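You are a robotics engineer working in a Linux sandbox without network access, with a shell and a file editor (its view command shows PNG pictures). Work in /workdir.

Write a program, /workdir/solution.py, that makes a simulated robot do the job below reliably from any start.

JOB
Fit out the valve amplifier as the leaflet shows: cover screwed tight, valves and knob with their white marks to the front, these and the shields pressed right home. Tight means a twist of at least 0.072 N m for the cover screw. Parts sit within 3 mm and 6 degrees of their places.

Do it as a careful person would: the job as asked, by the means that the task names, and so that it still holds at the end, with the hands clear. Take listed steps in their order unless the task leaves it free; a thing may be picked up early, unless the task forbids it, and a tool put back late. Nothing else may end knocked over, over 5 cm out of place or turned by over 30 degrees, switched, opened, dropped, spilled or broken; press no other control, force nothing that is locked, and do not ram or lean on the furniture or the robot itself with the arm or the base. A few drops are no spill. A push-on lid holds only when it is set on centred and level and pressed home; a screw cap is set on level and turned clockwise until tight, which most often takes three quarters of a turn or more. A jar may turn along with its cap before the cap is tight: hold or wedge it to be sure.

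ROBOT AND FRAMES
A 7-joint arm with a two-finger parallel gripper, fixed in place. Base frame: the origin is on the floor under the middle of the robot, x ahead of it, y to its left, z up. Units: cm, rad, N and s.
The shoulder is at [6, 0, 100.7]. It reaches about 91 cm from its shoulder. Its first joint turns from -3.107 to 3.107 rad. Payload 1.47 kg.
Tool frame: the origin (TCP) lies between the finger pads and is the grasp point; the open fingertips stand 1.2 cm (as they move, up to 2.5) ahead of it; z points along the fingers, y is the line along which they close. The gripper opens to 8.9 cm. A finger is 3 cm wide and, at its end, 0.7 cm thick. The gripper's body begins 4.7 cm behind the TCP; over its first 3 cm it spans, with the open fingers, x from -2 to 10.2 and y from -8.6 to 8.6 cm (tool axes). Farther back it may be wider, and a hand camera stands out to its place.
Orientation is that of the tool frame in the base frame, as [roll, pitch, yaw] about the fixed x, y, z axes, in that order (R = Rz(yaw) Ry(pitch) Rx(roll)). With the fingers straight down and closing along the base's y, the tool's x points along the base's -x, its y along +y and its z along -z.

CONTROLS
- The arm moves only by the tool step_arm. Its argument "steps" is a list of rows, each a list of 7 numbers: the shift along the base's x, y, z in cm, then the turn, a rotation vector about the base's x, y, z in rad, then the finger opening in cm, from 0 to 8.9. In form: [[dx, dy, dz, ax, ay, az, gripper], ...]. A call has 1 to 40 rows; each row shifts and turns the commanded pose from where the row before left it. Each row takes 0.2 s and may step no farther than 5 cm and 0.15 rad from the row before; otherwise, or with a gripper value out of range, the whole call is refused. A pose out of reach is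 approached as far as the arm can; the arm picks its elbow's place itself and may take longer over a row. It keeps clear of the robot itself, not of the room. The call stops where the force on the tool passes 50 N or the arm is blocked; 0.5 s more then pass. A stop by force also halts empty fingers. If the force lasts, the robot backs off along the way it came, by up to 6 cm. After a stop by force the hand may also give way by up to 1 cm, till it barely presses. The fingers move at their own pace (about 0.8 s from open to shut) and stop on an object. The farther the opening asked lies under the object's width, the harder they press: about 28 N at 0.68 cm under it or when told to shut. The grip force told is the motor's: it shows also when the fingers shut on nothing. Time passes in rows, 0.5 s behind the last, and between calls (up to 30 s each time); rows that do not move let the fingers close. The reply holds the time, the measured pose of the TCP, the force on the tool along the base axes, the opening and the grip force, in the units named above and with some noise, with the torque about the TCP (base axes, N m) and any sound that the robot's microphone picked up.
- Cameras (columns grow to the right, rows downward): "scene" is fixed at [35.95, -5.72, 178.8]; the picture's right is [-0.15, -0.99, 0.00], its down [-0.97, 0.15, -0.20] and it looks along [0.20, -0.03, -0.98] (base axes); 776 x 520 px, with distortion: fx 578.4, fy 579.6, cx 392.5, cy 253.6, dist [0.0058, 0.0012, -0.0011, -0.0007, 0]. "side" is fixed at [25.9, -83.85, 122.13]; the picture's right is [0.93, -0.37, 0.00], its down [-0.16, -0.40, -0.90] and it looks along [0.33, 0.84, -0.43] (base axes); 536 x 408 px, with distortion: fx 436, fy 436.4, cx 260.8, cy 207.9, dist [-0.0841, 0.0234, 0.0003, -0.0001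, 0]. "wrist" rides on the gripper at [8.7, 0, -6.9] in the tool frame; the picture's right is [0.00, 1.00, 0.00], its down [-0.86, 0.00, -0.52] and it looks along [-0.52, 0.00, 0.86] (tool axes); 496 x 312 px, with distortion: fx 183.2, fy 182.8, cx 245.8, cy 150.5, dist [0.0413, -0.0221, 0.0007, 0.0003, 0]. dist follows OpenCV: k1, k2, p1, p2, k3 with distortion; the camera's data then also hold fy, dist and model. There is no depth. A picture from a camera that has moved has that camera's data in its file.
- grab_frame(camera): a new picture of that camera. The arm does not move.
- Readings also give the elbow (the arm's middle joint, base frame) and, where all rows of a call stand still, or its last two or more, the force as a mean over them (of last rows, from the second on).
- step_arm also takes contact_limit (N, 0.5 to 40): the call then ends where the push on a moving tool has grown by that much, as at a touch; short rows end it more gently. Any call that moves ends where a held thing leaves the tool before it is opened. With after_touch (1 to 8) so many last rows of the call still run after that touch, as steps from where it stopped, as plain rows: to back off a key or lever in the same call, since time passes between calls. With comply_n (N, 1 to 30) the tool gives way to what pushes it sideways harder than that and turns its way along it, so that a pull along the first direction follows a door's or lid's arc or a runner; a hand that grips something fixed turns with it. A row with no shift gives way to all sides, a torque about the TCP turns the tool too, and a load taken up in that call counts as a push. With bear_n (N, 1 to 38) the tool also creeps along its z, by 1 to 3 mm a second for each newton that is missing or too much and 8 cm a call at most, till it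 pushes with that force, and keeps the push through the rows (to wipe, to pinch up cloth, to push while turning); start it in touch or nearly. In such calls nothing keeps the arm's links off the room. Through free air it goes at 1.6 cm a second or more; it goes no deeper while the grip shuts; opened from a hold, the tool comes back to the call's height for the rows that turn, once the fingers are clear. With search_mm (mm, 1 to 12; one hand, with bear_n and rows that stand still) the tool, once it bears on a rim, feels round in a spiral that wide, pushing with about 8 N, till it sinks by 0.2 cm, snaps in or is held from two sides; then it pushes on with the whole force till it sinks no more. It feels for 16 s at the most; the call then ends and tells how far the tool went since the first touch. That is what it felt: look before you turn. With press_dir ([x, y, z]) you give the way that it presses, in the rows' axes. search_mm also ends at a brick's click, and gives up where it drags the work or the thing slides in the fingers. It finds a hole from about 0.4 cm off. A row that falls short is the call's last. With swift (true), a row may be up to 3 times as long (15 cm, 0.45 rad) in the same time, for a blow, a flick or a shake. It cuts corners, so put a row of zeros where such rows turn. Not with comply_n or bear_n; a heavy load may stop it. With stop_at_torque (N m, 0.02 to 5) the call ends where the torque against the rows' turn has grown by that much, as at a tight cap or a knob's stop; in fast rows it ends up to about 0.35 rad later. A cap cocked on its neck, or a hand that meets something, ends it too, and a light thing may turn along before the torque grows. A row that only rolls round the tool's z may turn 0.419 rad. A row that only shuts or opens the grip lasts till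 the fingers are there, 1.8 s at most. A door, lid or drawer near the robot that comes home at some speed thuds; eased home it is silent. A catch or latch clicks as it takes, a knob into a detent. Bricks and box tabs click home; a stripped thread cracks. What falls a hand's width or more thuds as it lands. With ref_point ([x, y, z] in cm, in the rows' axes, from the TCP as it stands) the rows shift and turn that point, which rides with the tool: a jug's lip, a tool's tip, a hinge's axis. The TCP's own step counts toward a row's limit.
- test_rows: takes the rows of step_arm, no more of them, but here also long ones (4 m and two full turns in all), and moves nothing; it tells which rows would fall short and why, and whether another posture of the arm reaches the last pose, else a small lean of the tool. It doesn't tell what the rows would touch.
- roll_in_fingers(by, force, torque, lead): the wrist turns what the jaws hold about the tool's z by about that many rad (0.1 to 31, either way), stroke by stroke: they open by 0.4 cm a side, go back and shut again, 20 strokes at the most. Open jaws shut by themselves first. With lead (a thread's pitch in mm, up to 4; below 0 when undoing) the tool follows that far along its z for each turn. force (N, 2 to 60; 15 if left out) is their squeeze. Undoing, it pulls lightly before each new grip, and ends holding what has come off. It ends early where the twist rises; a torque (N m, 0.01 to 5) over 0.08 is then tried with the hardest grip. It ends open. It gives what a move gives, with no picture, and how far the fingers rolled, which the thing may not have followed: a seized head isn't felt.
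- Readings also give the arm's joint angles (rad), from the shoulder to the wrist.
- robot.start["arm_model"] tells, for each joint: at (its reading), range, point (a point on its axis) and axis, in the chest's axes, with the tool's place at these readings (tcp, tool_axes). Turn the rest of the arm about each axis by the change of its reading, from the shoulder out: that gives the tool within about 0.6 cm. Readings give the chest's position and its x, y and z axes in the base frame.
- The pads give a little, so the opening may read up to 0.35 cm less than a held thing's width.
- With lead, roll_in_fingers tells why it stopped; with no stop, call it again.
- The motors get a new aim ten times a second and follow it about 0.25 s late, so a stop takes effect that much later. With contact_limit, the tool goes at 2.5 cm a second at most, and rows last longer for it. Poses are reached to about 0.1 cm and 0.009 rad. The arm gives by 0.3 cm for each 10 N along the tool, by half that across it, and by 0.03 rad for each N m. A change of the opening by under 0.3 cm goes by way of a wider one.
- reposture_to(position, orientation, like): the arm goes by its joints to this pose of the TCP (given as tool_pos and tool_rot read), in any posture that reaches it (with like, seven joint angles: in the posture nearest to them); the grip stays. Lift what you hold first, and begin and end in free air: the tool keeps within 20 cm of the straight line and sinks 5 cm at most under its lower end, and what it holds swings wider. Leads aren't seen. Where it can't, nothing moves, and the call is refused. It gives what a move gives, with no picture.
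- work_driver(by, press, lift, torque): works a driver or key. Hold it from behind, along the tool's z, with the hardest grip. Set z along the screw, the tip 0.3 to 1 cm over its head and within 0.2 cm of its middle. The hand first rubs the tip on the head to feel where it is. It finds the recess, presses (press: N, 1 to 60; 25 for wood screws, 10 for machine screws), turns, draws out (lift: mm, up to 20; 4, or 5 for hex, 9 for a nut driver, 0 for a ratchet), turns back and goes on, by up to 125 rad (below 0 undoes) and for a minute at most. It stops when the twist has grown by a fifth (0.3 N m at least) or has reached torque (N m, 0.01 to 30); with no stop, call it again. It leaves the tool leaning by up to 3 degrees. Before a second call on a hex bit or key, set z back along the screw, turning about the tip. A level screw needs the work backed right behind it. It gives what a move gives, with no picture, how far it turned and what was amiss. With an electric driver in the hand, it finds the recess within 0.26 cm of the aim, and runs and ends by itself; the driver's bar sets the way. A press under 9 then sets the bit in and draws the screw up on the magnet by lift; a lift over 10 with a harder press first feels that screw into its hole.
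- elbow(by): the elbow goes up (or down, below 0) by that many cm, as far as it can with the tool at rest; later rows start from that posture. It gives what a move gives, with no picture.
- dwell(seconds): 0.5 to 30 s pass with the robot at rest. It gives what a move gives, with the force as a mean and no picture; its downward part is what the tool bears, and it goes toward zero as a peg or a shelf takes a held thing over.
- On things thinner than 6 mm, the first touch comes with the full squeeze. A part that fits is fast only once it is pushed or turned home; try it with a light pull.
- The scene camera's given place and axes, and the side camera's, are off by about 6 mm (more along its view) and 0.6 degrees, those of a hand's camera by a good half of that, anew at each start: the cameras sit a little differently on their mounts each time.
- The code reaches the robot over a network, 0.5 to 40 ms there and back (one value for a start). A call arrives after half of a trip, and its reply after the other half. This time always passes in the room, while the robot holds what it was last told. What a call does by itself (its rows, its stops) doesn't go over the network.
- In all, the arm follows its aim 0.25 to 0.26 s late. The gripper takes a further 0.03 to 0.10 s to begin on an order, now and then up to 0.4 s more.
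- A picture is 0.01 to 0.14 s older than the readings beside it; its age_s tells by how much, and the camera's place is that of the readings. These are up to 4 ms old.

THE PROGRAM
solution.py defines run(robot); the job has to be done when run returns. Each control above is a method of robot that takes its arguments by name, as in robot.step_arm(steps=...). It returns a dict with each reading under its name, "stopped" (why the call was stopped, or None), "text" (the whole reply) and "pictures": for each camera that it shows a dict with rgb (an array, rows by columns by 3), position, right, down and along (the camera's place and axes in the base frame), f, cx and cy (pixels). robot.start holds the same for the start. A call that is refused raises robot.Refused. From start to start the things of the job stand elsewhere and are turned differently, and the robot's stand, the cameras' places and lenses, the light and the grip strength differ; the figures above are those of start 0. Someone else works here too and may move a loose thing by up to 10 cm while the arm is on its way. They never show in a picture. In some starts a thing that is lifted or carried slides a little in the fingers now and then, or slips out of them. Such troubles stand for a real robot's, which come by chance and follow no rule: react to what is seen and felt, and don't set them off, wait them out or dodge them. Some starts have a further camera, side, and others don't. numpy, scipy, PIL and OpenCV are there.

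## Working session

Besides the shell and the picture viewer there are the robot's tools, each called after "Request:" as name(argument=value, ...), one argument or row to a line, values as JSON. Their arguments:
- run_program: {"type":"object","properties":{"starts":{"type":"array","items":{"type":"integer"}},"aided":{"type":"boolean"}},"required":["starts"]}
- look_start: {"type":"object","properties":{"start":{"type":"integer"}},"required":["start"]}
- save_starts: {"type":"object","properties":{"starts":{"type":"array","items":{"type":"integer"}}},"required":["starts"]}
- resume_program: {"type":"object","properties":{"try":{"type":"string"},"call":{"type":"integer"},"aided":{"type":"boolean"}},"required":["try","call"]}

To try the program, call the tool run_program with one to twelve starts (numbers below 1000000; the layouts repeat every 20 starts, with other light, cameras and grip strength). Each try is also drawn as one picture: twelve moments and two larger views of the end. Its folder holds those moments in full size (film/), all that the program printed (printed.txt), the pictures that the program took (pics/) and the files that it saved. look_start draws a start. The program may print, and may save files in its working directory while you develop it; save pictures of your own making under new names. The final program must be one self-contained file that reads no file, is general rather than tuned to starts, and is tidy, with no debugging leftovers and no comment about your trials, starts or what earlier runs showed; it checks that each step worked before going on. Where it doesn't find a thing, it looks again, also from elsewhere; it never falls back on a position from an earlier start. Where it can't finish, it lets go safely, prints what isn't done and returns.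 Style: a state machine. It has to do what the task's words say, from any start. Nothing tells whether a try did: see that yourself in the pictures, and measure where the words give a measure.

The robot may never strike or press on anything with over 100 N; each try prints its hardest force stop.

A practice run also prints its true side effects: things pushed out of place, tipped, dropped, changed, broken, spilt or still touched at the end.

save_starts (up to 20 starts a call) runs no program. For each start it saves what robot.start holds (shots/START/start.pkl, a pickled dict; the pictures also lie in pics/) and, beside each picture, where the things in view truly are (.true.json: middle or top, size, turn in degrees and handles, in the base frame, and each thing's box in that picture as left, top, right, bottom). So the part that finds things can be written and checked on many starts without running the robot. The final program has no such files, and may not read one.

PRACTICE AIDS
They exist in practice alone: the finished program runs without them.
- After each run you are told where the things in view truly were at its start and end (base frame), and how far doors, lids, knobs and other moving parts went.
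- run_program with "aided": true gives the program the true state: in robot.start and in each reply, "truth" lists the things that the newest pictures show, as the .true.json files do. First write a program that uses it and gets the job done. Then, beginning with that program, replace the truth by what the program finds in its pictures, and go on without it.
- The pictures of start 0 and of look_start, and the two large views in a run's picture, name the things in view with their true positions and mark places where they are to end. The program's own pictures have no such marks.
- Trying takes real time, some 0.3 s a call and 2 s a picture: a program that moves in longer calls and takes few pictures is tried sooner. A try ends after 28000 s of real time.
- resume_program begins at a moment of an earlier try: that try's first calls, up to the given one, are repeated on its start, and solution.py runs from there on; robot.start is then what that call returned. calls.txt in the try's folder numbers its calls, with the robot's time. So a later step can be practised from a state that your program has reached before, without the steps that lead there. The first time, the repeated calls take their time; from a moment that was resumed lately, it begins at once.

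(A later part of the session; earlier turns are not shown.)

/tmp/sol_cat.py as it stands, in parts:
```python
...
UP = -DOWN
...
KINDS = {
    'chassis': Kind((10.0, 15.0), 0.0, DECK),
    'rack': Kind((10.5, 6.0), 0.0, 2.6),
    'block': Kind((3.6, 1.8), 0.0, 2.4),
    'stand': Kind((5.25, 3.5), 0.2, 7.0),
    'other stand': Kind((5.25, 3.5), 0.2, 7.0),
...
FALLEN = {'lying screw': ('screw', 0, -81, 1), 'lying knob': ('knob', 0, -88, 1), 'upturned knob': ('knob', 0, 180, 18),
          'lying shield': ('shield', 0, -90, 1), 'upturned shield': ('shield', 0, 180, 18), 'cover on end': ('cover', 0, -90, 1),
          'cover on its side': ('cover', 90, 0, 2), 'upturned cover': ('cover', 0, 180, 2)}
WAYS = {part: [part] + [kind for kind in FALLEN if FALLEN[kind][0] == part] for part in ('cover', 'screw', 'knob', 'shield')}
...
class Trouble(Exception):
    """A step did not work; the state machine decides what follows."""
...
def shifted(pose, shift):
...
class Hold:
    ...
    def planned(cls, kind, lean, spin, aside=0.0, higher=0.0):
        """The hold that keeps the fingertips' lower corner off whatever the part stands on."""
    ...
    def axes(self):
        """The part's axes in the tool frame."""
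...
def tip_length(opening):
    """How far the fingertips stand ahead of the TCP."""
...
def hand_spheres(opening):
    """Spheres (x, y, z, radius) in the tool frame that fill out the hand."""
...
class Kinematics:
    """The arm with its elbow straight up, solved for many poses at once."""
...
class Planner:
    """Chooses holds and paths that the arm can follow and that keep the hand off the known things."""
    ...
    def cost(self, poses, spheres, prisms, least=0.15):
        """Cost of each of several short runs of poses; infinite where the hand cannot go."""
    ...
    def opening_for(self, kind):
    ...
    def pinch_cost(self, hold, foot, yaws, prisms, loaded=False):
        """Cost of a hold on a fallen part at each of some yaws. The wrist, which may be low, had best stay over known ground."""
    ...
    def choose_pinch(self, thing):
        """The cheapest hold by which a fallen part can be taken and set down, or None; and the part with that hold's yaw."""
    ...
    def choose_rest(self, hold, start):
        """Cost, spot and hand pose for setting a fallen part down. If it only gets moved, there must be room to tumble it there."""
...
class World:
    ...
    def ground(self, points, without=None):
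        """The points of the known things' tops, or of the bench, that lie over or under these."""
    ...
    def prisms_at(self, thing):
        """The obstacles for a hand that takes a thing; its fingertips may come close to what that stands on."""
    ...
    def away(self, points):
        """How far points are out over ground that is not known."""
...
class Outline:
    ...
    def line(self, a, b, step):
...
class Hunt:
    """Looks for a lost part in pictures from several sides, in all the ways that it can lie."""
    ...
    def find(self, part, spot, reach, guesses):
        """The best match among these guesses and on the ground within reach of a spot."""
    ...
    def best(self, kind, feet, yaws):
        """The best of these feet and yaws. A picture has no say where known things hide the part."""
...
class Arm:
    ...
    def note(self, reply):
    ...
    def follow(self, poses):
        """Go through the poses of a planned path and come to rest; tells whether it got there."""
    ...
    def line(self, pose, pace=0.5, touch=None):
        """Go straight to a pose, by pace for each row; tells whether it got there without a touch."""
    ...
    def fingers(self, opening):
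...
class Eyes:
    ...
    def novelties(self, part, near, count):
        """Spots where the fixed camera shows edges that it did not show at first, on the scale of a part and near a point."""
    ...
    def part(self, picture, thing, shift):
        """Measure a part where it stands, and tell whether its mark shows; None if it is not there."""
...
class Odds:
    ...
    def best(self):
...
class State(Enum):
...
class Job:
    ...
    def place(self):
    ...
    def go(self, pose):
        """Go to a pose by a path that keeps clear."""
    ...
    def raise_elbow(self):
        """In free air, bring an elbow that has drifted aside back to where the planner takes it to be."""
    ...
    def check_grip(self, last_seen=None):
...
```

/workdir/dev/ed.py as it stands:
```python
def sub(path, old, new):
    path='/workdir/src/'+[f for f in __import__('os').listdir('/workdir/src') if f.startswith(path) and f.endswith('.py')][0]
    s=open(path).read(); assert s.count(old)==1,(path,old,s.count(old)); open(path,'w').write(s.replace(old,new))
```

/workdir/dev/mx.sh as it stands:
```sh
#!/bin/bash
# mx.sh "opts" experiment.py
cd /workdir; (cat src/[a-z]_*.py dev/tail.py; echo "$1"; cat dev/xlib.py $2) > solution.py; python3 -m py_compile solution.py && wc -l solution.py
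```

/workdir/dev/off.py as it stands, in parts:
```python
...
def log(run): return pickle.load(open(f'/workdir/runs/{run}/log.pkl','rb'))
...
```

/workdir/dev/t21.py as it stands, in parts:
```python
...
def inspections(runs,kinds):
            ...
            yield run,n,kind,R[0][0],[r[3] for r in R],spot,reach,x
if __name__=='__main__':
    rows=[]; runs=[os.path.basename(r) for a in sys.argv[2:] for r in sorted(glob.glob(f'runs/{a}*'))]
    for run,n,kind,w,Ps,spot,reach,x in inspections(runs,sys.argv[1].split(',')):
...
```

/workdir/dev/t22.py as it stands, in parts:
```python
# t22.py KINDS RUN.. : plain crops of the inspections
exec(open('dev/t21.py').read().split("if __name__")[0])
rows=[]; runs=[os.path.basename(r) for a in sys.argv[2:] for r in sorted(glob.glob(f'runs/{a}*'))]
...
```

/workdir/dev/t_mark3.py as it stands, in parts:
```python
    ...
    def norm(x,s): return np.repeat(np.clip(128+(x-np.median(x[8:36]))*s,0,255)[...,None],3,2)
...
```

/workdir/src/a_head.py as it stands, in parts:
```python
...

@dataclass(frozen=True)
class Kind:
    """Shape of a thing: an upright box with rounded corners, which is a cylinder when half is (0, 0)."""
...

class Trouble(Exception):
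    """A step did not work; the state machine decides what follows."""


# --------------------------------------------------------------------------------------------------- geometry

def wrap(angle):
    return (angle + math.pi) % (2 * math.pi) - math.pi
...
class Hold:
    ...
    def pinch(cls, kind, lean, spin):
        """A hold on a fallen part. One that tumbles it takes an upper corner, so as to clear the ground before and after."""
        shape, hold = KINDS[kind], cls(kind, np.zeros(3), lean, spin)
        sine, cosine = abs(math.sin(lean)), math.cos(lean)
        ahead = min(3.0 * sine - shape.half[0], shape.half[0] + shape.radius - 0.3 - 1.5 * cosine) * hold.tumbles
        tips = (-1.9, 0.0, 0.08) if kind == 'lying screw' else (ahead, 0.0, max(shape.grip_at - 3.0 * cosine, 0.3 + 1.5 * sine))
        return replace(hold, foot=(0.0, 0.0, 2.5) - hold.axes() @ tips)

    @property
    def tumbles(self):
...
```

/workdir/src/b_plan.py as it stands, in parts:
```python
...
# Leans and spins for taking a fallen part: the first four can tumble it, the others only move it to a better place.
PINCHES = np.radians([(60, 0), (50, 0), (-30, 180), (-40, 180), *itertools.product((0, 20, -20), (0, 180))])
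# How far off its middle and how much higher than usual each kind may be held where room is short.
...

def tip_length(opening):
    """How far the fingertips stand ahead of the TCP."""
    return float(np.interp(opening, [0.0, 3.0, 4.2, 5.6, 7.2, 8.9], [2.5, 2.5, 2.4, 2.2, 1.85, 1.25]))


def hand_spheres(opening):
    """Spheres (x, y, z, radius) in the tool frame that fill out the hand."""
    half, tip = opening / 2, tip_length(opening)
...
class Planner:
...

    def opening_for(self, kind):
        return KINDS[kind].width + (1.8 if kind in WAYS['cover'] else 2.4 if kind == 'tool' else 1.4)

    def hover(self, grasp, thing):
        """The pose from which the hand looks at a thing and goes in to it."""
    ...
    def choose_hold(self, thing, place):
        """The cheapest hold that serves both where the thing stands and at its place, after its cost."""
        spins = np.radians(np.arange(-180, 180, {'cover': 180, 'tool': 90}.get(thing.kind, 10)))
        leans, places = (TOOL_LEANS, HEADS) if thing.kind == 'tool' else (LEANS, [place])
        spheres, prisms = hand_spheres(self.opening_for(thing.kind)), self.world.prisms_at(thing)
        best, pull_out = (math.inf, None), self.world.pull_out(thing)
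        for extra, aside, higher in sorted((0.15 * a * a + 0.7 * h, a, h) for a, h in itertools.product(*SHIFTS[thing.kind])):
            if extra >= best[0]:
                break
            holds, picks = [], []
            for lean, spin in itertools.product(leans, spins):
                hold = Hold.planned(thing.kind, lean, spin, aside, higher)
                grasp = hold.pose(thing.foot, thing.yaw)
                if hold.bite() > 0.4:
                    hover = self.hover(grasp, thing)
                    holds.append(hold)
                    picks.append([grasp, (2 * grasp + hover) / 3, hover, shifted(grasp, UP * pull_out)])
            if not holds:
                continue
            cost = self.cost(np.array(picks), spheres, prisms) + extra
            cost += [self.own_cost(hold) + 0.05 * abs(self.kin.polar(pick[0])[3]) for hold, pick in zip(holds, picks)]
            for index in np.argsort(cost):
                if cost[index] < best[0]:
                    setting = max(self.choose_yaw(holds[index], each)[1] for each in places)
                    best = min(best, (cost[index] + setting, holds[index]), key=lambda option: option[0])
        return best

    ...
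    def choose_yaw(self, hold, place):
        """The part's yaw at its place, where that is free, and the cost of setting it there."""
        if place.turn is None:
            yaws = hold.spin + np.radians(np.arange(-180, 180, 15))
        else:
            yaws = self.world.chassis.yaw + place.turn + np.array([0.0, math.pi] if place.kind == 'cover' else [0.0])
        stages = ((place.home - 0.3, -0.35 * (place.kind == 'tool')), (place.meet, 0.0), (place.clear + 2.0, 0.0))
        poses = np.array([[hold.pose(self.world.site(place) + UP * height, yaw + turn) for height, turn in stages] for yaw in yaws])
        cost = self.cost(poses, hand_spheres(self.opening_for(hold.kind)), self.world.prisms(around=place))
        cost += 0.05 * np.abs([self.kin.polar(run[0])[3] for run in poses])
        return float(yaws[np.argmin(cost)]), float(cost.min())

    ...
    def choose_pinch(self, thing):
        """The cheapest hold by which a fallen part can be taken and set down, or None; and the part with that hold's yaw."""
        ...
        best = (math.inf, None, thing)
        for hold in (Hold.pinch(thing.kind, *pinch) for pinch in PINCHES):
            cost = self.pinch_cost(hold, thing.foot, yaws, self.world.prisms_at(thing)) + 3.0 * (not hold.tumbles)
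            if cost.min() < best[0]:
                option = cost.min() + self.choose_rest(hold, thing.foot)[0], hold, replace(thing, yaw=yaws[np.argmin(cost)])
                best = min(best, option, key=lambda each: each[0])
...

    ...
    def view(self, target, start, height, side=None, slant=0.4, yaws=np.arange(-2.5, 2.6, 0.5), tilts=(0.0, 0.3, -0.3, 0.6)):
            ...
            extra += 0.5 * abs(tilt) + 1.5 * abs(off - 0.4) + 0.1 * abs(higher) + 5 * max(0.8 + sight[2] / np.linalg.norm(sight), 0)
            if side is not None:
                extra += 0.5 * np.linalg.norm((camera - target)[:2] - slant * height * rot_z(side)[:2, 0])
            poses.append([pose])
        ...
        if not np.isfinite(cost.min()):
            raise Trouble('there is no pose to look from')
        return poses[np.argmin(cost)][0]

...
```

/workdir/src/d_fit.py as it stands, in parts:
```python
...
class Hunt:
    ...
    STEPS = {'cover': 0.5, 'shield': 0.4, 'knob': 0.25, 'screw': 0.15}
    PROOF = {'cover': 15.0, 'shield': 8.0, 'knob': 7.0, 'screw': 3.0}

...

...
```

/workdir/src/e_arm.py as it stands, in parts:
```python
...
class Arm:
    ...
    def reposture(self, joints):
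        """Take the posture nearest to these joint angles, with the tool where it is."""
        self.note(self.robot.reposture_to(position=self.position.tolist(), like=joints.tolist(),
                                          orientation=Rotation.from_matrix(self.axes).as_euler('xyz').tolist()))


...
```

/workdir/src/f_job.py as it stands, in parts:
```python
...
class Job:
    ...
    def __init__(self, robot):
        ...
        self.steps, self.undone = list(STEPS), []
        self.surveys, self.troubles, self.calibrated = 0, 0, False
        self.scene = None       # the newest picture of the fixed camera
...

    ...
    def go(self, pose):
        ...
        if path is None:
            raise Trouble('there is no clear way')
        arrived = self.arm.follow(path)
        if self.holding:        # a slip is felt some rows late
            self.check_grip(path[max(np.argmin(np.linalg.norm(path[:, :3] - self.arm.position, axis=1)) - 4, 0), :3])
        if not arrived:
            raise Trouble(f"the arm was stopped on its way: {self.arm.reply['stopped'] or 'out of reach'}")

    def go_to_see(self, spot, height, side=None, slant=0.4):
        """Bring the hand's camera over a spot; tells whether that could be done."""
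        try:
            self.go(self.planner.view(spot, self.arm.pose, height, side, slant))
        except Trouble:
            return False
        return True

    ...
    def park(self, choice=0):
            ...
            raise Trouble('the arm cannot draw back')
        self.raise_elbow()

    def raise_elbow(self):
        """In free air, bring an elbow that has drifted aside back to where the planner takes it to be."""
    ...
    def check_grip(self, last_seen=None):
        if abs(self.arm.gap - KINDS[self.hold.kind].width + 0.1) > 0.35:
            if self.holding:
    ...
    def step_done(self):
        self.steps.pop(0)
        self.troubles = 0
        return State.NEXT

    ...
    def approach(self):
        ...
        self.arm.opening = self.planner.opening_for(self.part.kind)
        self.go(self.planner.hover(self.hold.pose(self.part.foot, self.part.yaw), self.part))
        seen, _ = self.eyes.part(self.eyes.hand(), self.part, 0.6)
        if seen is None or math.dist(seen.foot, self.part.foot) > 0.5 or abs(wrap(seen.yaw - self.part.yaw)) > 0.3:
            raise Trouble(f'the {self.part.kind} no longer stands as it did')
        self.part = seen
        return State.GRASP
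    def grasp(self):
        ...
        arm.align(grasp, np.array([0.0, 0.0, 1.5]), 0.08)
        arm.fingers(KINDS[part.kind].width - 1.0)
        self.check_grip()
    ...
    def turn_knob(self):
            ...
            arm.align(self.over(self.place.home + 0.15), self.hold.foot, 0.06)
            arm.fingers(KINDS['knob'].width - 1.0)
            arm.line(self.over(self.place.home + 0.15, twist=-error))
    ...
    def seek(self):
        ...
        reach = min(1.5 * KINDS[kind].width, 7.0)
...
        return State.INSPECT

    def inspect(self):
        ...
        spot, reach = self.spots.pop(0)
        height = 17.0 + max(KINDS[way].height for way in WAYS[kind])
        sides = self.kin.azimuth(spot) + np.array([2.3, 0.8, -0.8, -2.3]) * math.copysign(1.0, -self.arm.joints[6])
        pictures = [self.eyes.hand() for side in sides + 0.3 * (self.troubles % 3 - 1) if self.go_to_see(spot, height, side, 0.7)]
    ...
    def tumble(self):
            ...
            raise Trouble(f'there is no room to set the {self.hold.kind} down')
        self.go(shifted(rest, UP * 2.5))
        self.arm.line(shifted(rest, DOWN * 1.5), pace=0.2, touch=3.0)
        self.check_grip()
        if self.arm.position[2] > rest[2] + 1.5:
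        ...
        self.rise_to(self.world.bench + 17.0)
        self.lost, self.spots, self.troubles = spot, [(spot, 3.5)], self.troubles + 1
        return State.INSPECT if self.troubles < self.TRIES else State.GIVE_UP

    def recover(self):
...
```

```bash
cd /workdir; cat > /tmp/e.py <<'EOF'
exec(open('dev/ed.py').read())
import re
sub('a','''class Trouble(Exception):
    """A step did not work; the state machine decides what follows."""
''','''class Trouble(Exception):
    """A step did not work; the state machine decides what follows."""


class NoWay(Trouble):
    """A move cannot be planned, and was not begun."""
''')
sub('b',"raise Trouble('there is no pose to look from')","raise NoWay('there is no pose to look from')")
sub('f',"raise Trouble('there is no clear way')","raise NoWay('there is no clear way')")
sub('f','''        except Trouble:
            return False
''','''        except NoWay:
            return False
''')
sub('f','''        arrived = self.arm.follow(path)
        if self.holding:        # a slip is felt some rows late
            self.check_grip(path[max(np.argmin(np.linalg.norm(path[:, :3] - self.arm.position, axis=1)) - 4, 0), :3])
        if not arrived:
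            raise Trouble(f"the arm was stopped on its way: {self.arm.reply['stopped'] or 'out of reach'}")
''','''        arrived = self.arm.follow(path)
        row = int(np.argmin(np.linalg.norm(path - self.arm.pose, axis=1, ord=1) if False else np.linalg.norm(path[:, :3] - self.arm.position, axis=1)))
        if self.holding:        # a slip is felt some rows late
            self.check_grip(path[max(row - 4, 0), :3])
        if not arrived:
            reason = self.arm.reply['stopped'] or 'out of reach'
            self.arm.line(path[max(row - 2, 0)], pace=1.0, touch=15.0)
            raise Trouble(f'the arm was stopped on its way: {reason}')
''')
sub('f',"np.linalg.norm(path - self.arm.pose, axis=1, ord=1) if False else ","")
sub('e','''        """Take the posture nearest to these joint angles, with the tool where it is."""
        self.note(self.robot.reposture_to(position=self.position.tolist(), like=joints.tolist(),
                                          orientation=Rotation.from_matrix(self.axes).as_euler('xyz').tolist()))
''','''        """Take the posture nearest to these joint angles, by small stages so that the tool stays where it is."""
        pose = {'position': self.position.tolist(), 'orientation': Rotation.from_matrix(self.axes).as_euler('xyz').tolist()}
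        for left in range(math.ceil(np.abs(joints - self.joints).max() / 0.4), 0, -1):
            self.note(self.robot.reposture_to(like=(self.joints + (joints - self.joints) / left).tolist(), **pose))
            if self.reply['stopped']:
                raise Trouble(f"the arm was stopped as it raised its elbow: {self.reply['stopped']}")
''')
# widths and openings go with the hold
sub('b','''    def opening_for(self, kind):
        return KINDS[kind].width + (1.8 if kind in WAYS['cover'] else 2.4 if kind == 'tool' else 1.4)

''','')
sub('b','''def tip_length(opening):
    """How far the fingertips stand ahead of the TCP."""
    return float(np.interp(opening, [0.0, 3.0, 4.2, 5.6, 7.2, 8.9], [2.5, 2.5, 2.4, 2.2, 1.85, 1.25]))


''','')
sub('a','''@dataclass
class Hold:''','''def tip_length(opening):
    """How far the fingertips stand ahead of the TCP."""
    return float(np.interp(opening, [0.0, 3.0, 4.2, 5.6, 7.2, 8.9], [2.5, 2.5, 2.4, 2.2, 1.85, 1.25]))


@dataclass
class Hold:''')
sub('a','''        return replace(hold, foot=(0.0, 0.0, 2.5) - hold.axes() @ tips)

''','''        return replace(hold, foot=(0.0, 0.0, tip_length(hold.width)) - hold.axes() @ tips)

    @property
    def width(self):
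        """How far apart the pads are on the part. A fallen one may also be taken by its ends."""
        shape = KINDS[self.kind]
        return 2 * (shape.half[0] + shape.radius) if self.kind in FALLEN and abs(math.sin(self.spin)) > 0.7 else shape.width

    @property
    def opening(self):
        """How far the fingers open to take the part and to let it go."""
        return min(self.width + (1.8 if self.kind in WAYS['cover'] else 2.4 if self.kind == 'tool' else 1.4), 8.9)

''')
sub('b',"hand_spheres(self.opening_for(thing.kind)), self.world.prisms_at(thing)\n        best, pull","hand_spheres(Hold.planned(thing.kind, 0.0, 0.0).opening), self.world.prisms_at(thing)\n        best, pull")
for f in 'bf':
    import glob
    p=glob.glob(f'src/{f}_*.py')[0]; s=open(p).read()
    s=s.replace('self.opening_for(hold.kind)','hold.opening')
    s=re.sub(r"self\.planner\.opening_for\([^)]*\)","self.hold.opening",s)
    open(p,'w').write(s)
sub('b',"*itertools.product((0, 20, -20), (0, 180))])","*itertools.product((0, 20, -20), (0, 180, 90, -90))])")
sub('b','''            if cost.min() < best[0]:
                option =''','''            if cost.min() < best[0] and hold.width < 8.3:
                option =''')
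sub('f',"abs(self.arm.gap - KINDS[self.hold.kind].width + 0.1)","abs(self.arm.gap - self.hold.width + 0.1)")
sub('f',"arm.fingers(KINDS[part.kind].width - 1.0)","arm.fingers(self.hold.width - 1.0)")
sub('f',"arm.fingers(KINDS['knob'].width - 1.0)","arm.fingers(self.hold.width - 1.0)")
sub('f','''        self.spots = [(spot, reach) for spot in self.eyes.novelties(kind, near, 2 + self.troubles // 2)]
        self.spots += [(world.ground(near[None])[0], 14.0)] * (kind != 'screw')
''','''        self.spots = [(spot, reach) for spot in self.eyes.novelties(kind, near, 2 + self.troubles // 2) if world.away(spot) < 12.0]
        self.spots.insert(1, (world.ground(near[None])[0], 2 * reach))
''')
sub('b','''            if side is not None:
                extra +=''','''            extra += 0.15 * max(self.world.away(pose[:3] - self.kin.hand * axes[:, 2]) - 12.0, 0.0)
            if side is not None:
                extra +=''')
sub('f','''        self.lost, self.spots, self.troubles = spot, [(spot, 3.5)], self.troubles + 1
        return State.INSPECT if self.troubles < self.TRIES else State.GIVE_UP
''','''        self.lost, self.spots, self.tumbles = spot, [(spot, 3.5)], self.tumbles + 1
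        if self.tumbles % 4 == 0:
            raise Trouble(f'the {self.place.name} does not stand up')
        return State.INSPECT
''')
sub('f',"self.surveys, self.troubles, self.calibrated = 0, 0, False","self.surveys, self.troubles, self.tumbles, self.calibrated = 0, 0, 0, False")
sub('f','''        self.troubles = 0
        return State.NEXT''','''        self.troubles, self.tumbles = 0, 0
        return State.NEXT''')
sub('f','''self.part))
        return State.GRASP

    def tumble''','''self.part))
        self.raise_elbow()
        return State.GRASP

    def tumble''')
sub('f','''        self.go(shifted(rest, UP * 2.5))
''','''        self.go(shifted(rest, UP * 2.5))
        self.raise_elbow()
''')
sub('f','''        height = 17.0 + max(KINDS[way].height for way in WAYS[kind])
''','''        self.raise_elbow()
        height = 17.0 + max(KINDS[way].height for way in WAYS[kind])
''')
sub('d',"'shield': 8.0,","'shield': 6.0,")
EOF
python3 /tmp/e.py; grep -n opening_for src/*.py dev/x1[34].py dev/tail.py dev/xlib.py; cat > dev/t24.py <<'EOF'
# t24.py KINDS RUN.. : plan the pinches for the logged inspections
exec(open('dev/t21.py').read().split("if __name__")[0])
runs=[os.path.basename(r) for a in sys.argv[2:] for r in sorted(glob.glob(f'runs/{a}*'))]; last=None
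for run,n,kind,w,Ps,spot,reach,x in inspections(runs,sys.argv[1].split(',')):
    if last is not None and math.dist(last,spot)<2: continue
    last=spot
    f=Hunt(Ps,w).find(kind,spot,reach,[])
    if f.kind not in FALLEN or f.score<Hunt.PROOF[kind]: continue
    pl=Planner(Kinematics(log(run)['start']),w); t0=time.time(); h,p=pl.choose_pinch(f)
    print(run[-3:],n,f.kind,f.foot,round(math.degrees(f.yaw)),h and (round(math.degrees(h.lean)),round(math.degrees(h.spin)),h.width,np.round(pl.pinch_cost(h,p.foot,[p.yaw],w.prisms_at(p)),1),*[np.round(v,1) for v in pl.choose_rest(h,f.foot)[:2]]),f'{time.time()-t0:.1f}s')
EOF
python3 dev/t24.py shield,knob,cover 045 | sed 's/np.float64//; s/array//g'
```

```text
164 121 lying shield [ 59.08 -33.07  72.95] 62 (-30, 180, 4.2, ([0.3]), (0.4), ([ 63.9, -30.8,  73. ])) 0.1s
164 200 lying shield [ 59.36 -33.01  72.95] 24 (-30, 180, 4.2, ([0.6]), (0.4), ([ 63.9, -30.8,  73. ])) 0.2s
167 98 lying shield [64.18 -8.43 78.81] 101 (0, 90, 8.1, ([0.4]), (0.9), ([ 56.4, -26. ,  73. ])) 0.2s
167 180 lying shield [ 65.6  -32.54  73.01] -142 (0, -90, 8.1, ([0.3]), (0.6), ([ 54.1, -39.8,  73. ])) 0.6s
167 199 lying shield [ 56.7  -26.06  73.01] -89 (0, 0, 4.2, ([0.2]), (0.6), ([ 56.4, -26. ,  73. ])) 0.7s
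167 219 lying shield [ 65.86 -32.2   73.01] 61 (-30, 180, 4.2, ([0.9]), (0.3), ([ 65.6, -32.5,  73. ])) 0.2s
169 117 lying shield [ 59.3  -12.6   78.81] 78 (0, 90, 8.1, ([0.]), (1.1), ([ 57.9, -33.4,  73. ])) 0.3s
173 78 lying knob [ 32.51 -24.58  78.83] -82 (0, 180, 2.8, ([1.]), (0.7), ([ 13.8, -51.5,  73. ])) 0.7s
173 98 lying knob [ 13.8  -51.46  73.03] 177 (-40, 180, 2.8, ([0.7]), (0.5), ([ 25.9, -50.6,  73. ])) 0.2s
173 168 lying shield [-30.67  -6.41  73.03] 125 (-20, -90, 8.1, ([0.1]), (1.4), ([  6.8, -44.3,  73. ])) 3.5s
173 225 lying shield [ 14.69 -52.43  73.03] 11 (-30, 180, 4.2, ([2.7]), (1.1), ([ 25.9, -50.6,  73. ])) 3.1s
175 55 upturned knob [ 43.82 -33.62  72.89] 0 (-30, 180, 2.8, ([0.]), (2.1), ([ 47.3, -14. ,  78.7])) 0.4s
175 74 lying knob [ 47.19 -14.11  78.69] -103 (0, -90, 1.8, ([0.]), (0.7), ([ 47.9, -28.6,  72.9])) 0.1s
175 94 lying knob [ 42.86 -14.86  78.69] 88 (-30, 180, 2.8, ([0.2]), (1.7), ([ 47.3, -14. ,  78.7])) 0.3s
175 172 lying shield [ 47.6  -28.66  72.89] -78 (0, -90, 8.1, ([0.3]), (0.8), ([ 47.9, -28.6,  72.9])) 0.5s
175 191 lying shield [ 47.4  -28.34  72.89] -149 (-30, 180, 4.2, ([0.6]), (0.8), ([ 47.6, -28.7,  72.9])) 0.1s
175 211 upturned shield [ 46.4  -31.2   72.89] 0 (60, 0, 4.2, ([0.6]), (0.1), ([ 47.6, -28.7,  72.9])) 0.8s
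175 285 lying shield [46.72  2.41 78.69] -91 (0, -90, 8.1, ([0.1]), (1.1), ([ 46.9, -31. ,  72.9])) 0.4s
175 332 lying shield [ 39.05 -31.01  72.89] -151 (-40, 180, 4.2, ([0.2]), (0.3), ([ 39.2, -30.9,  72.9])) 0.2s
178 59 lying knob [55.82 -2.1  78.8 ] 61 (0, 180, 2.8, ([1.6]), (0.8), ([ 59.3, -22.6,  73. ])) 0.9s
178 79 lying knob [ 59.15 -22.65  73.  ] -152 (-30, 180, 2.8, ([1.]), (1.9), ([ 52.9, -10. ,  78.8])) 0.2s
178 154 lying shield [56.47 -3.34 78.8 ] 91 (0, 90, 8.1, ([0.1]), (0.7), ([ 59.3, -22.6,  73. ])) 0.2s
178 234 lying shield [59.4   0.92 78.8 ] -73 (0, -90, 8.1, ([3.7]), (1.0), ([ 59.5, -32.4,  73. ])) 0.3s
```

```bash
cd /workdir; cat > /tmp/e.py <<'EOF'
exec(open('dev/ed.py').read())
sub('b','''            cost = self.pinch_cost(hold, thing.foot, yaws, self.world.prisms_at(thing)) + 3.0 * (not hold.tumbles)
''','''            cost = self.pinch_cost(hold, thing.foot, yaws, self.world.prisms_at(thing))
            cost += 3.0 * (not hold.tumbles) + 1.5 * (hold.width != KINDS[thing.kind].width)
''')
EOF
python3 /tmp/e.py; dev/mx.sh "ONLY=('cover','knob','rectifier','driver','shield'); DROP=('cover','knob','shield'); TILTED={}; PEEK=False" dev/x13.py
```

```text
2427 solution.py
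```

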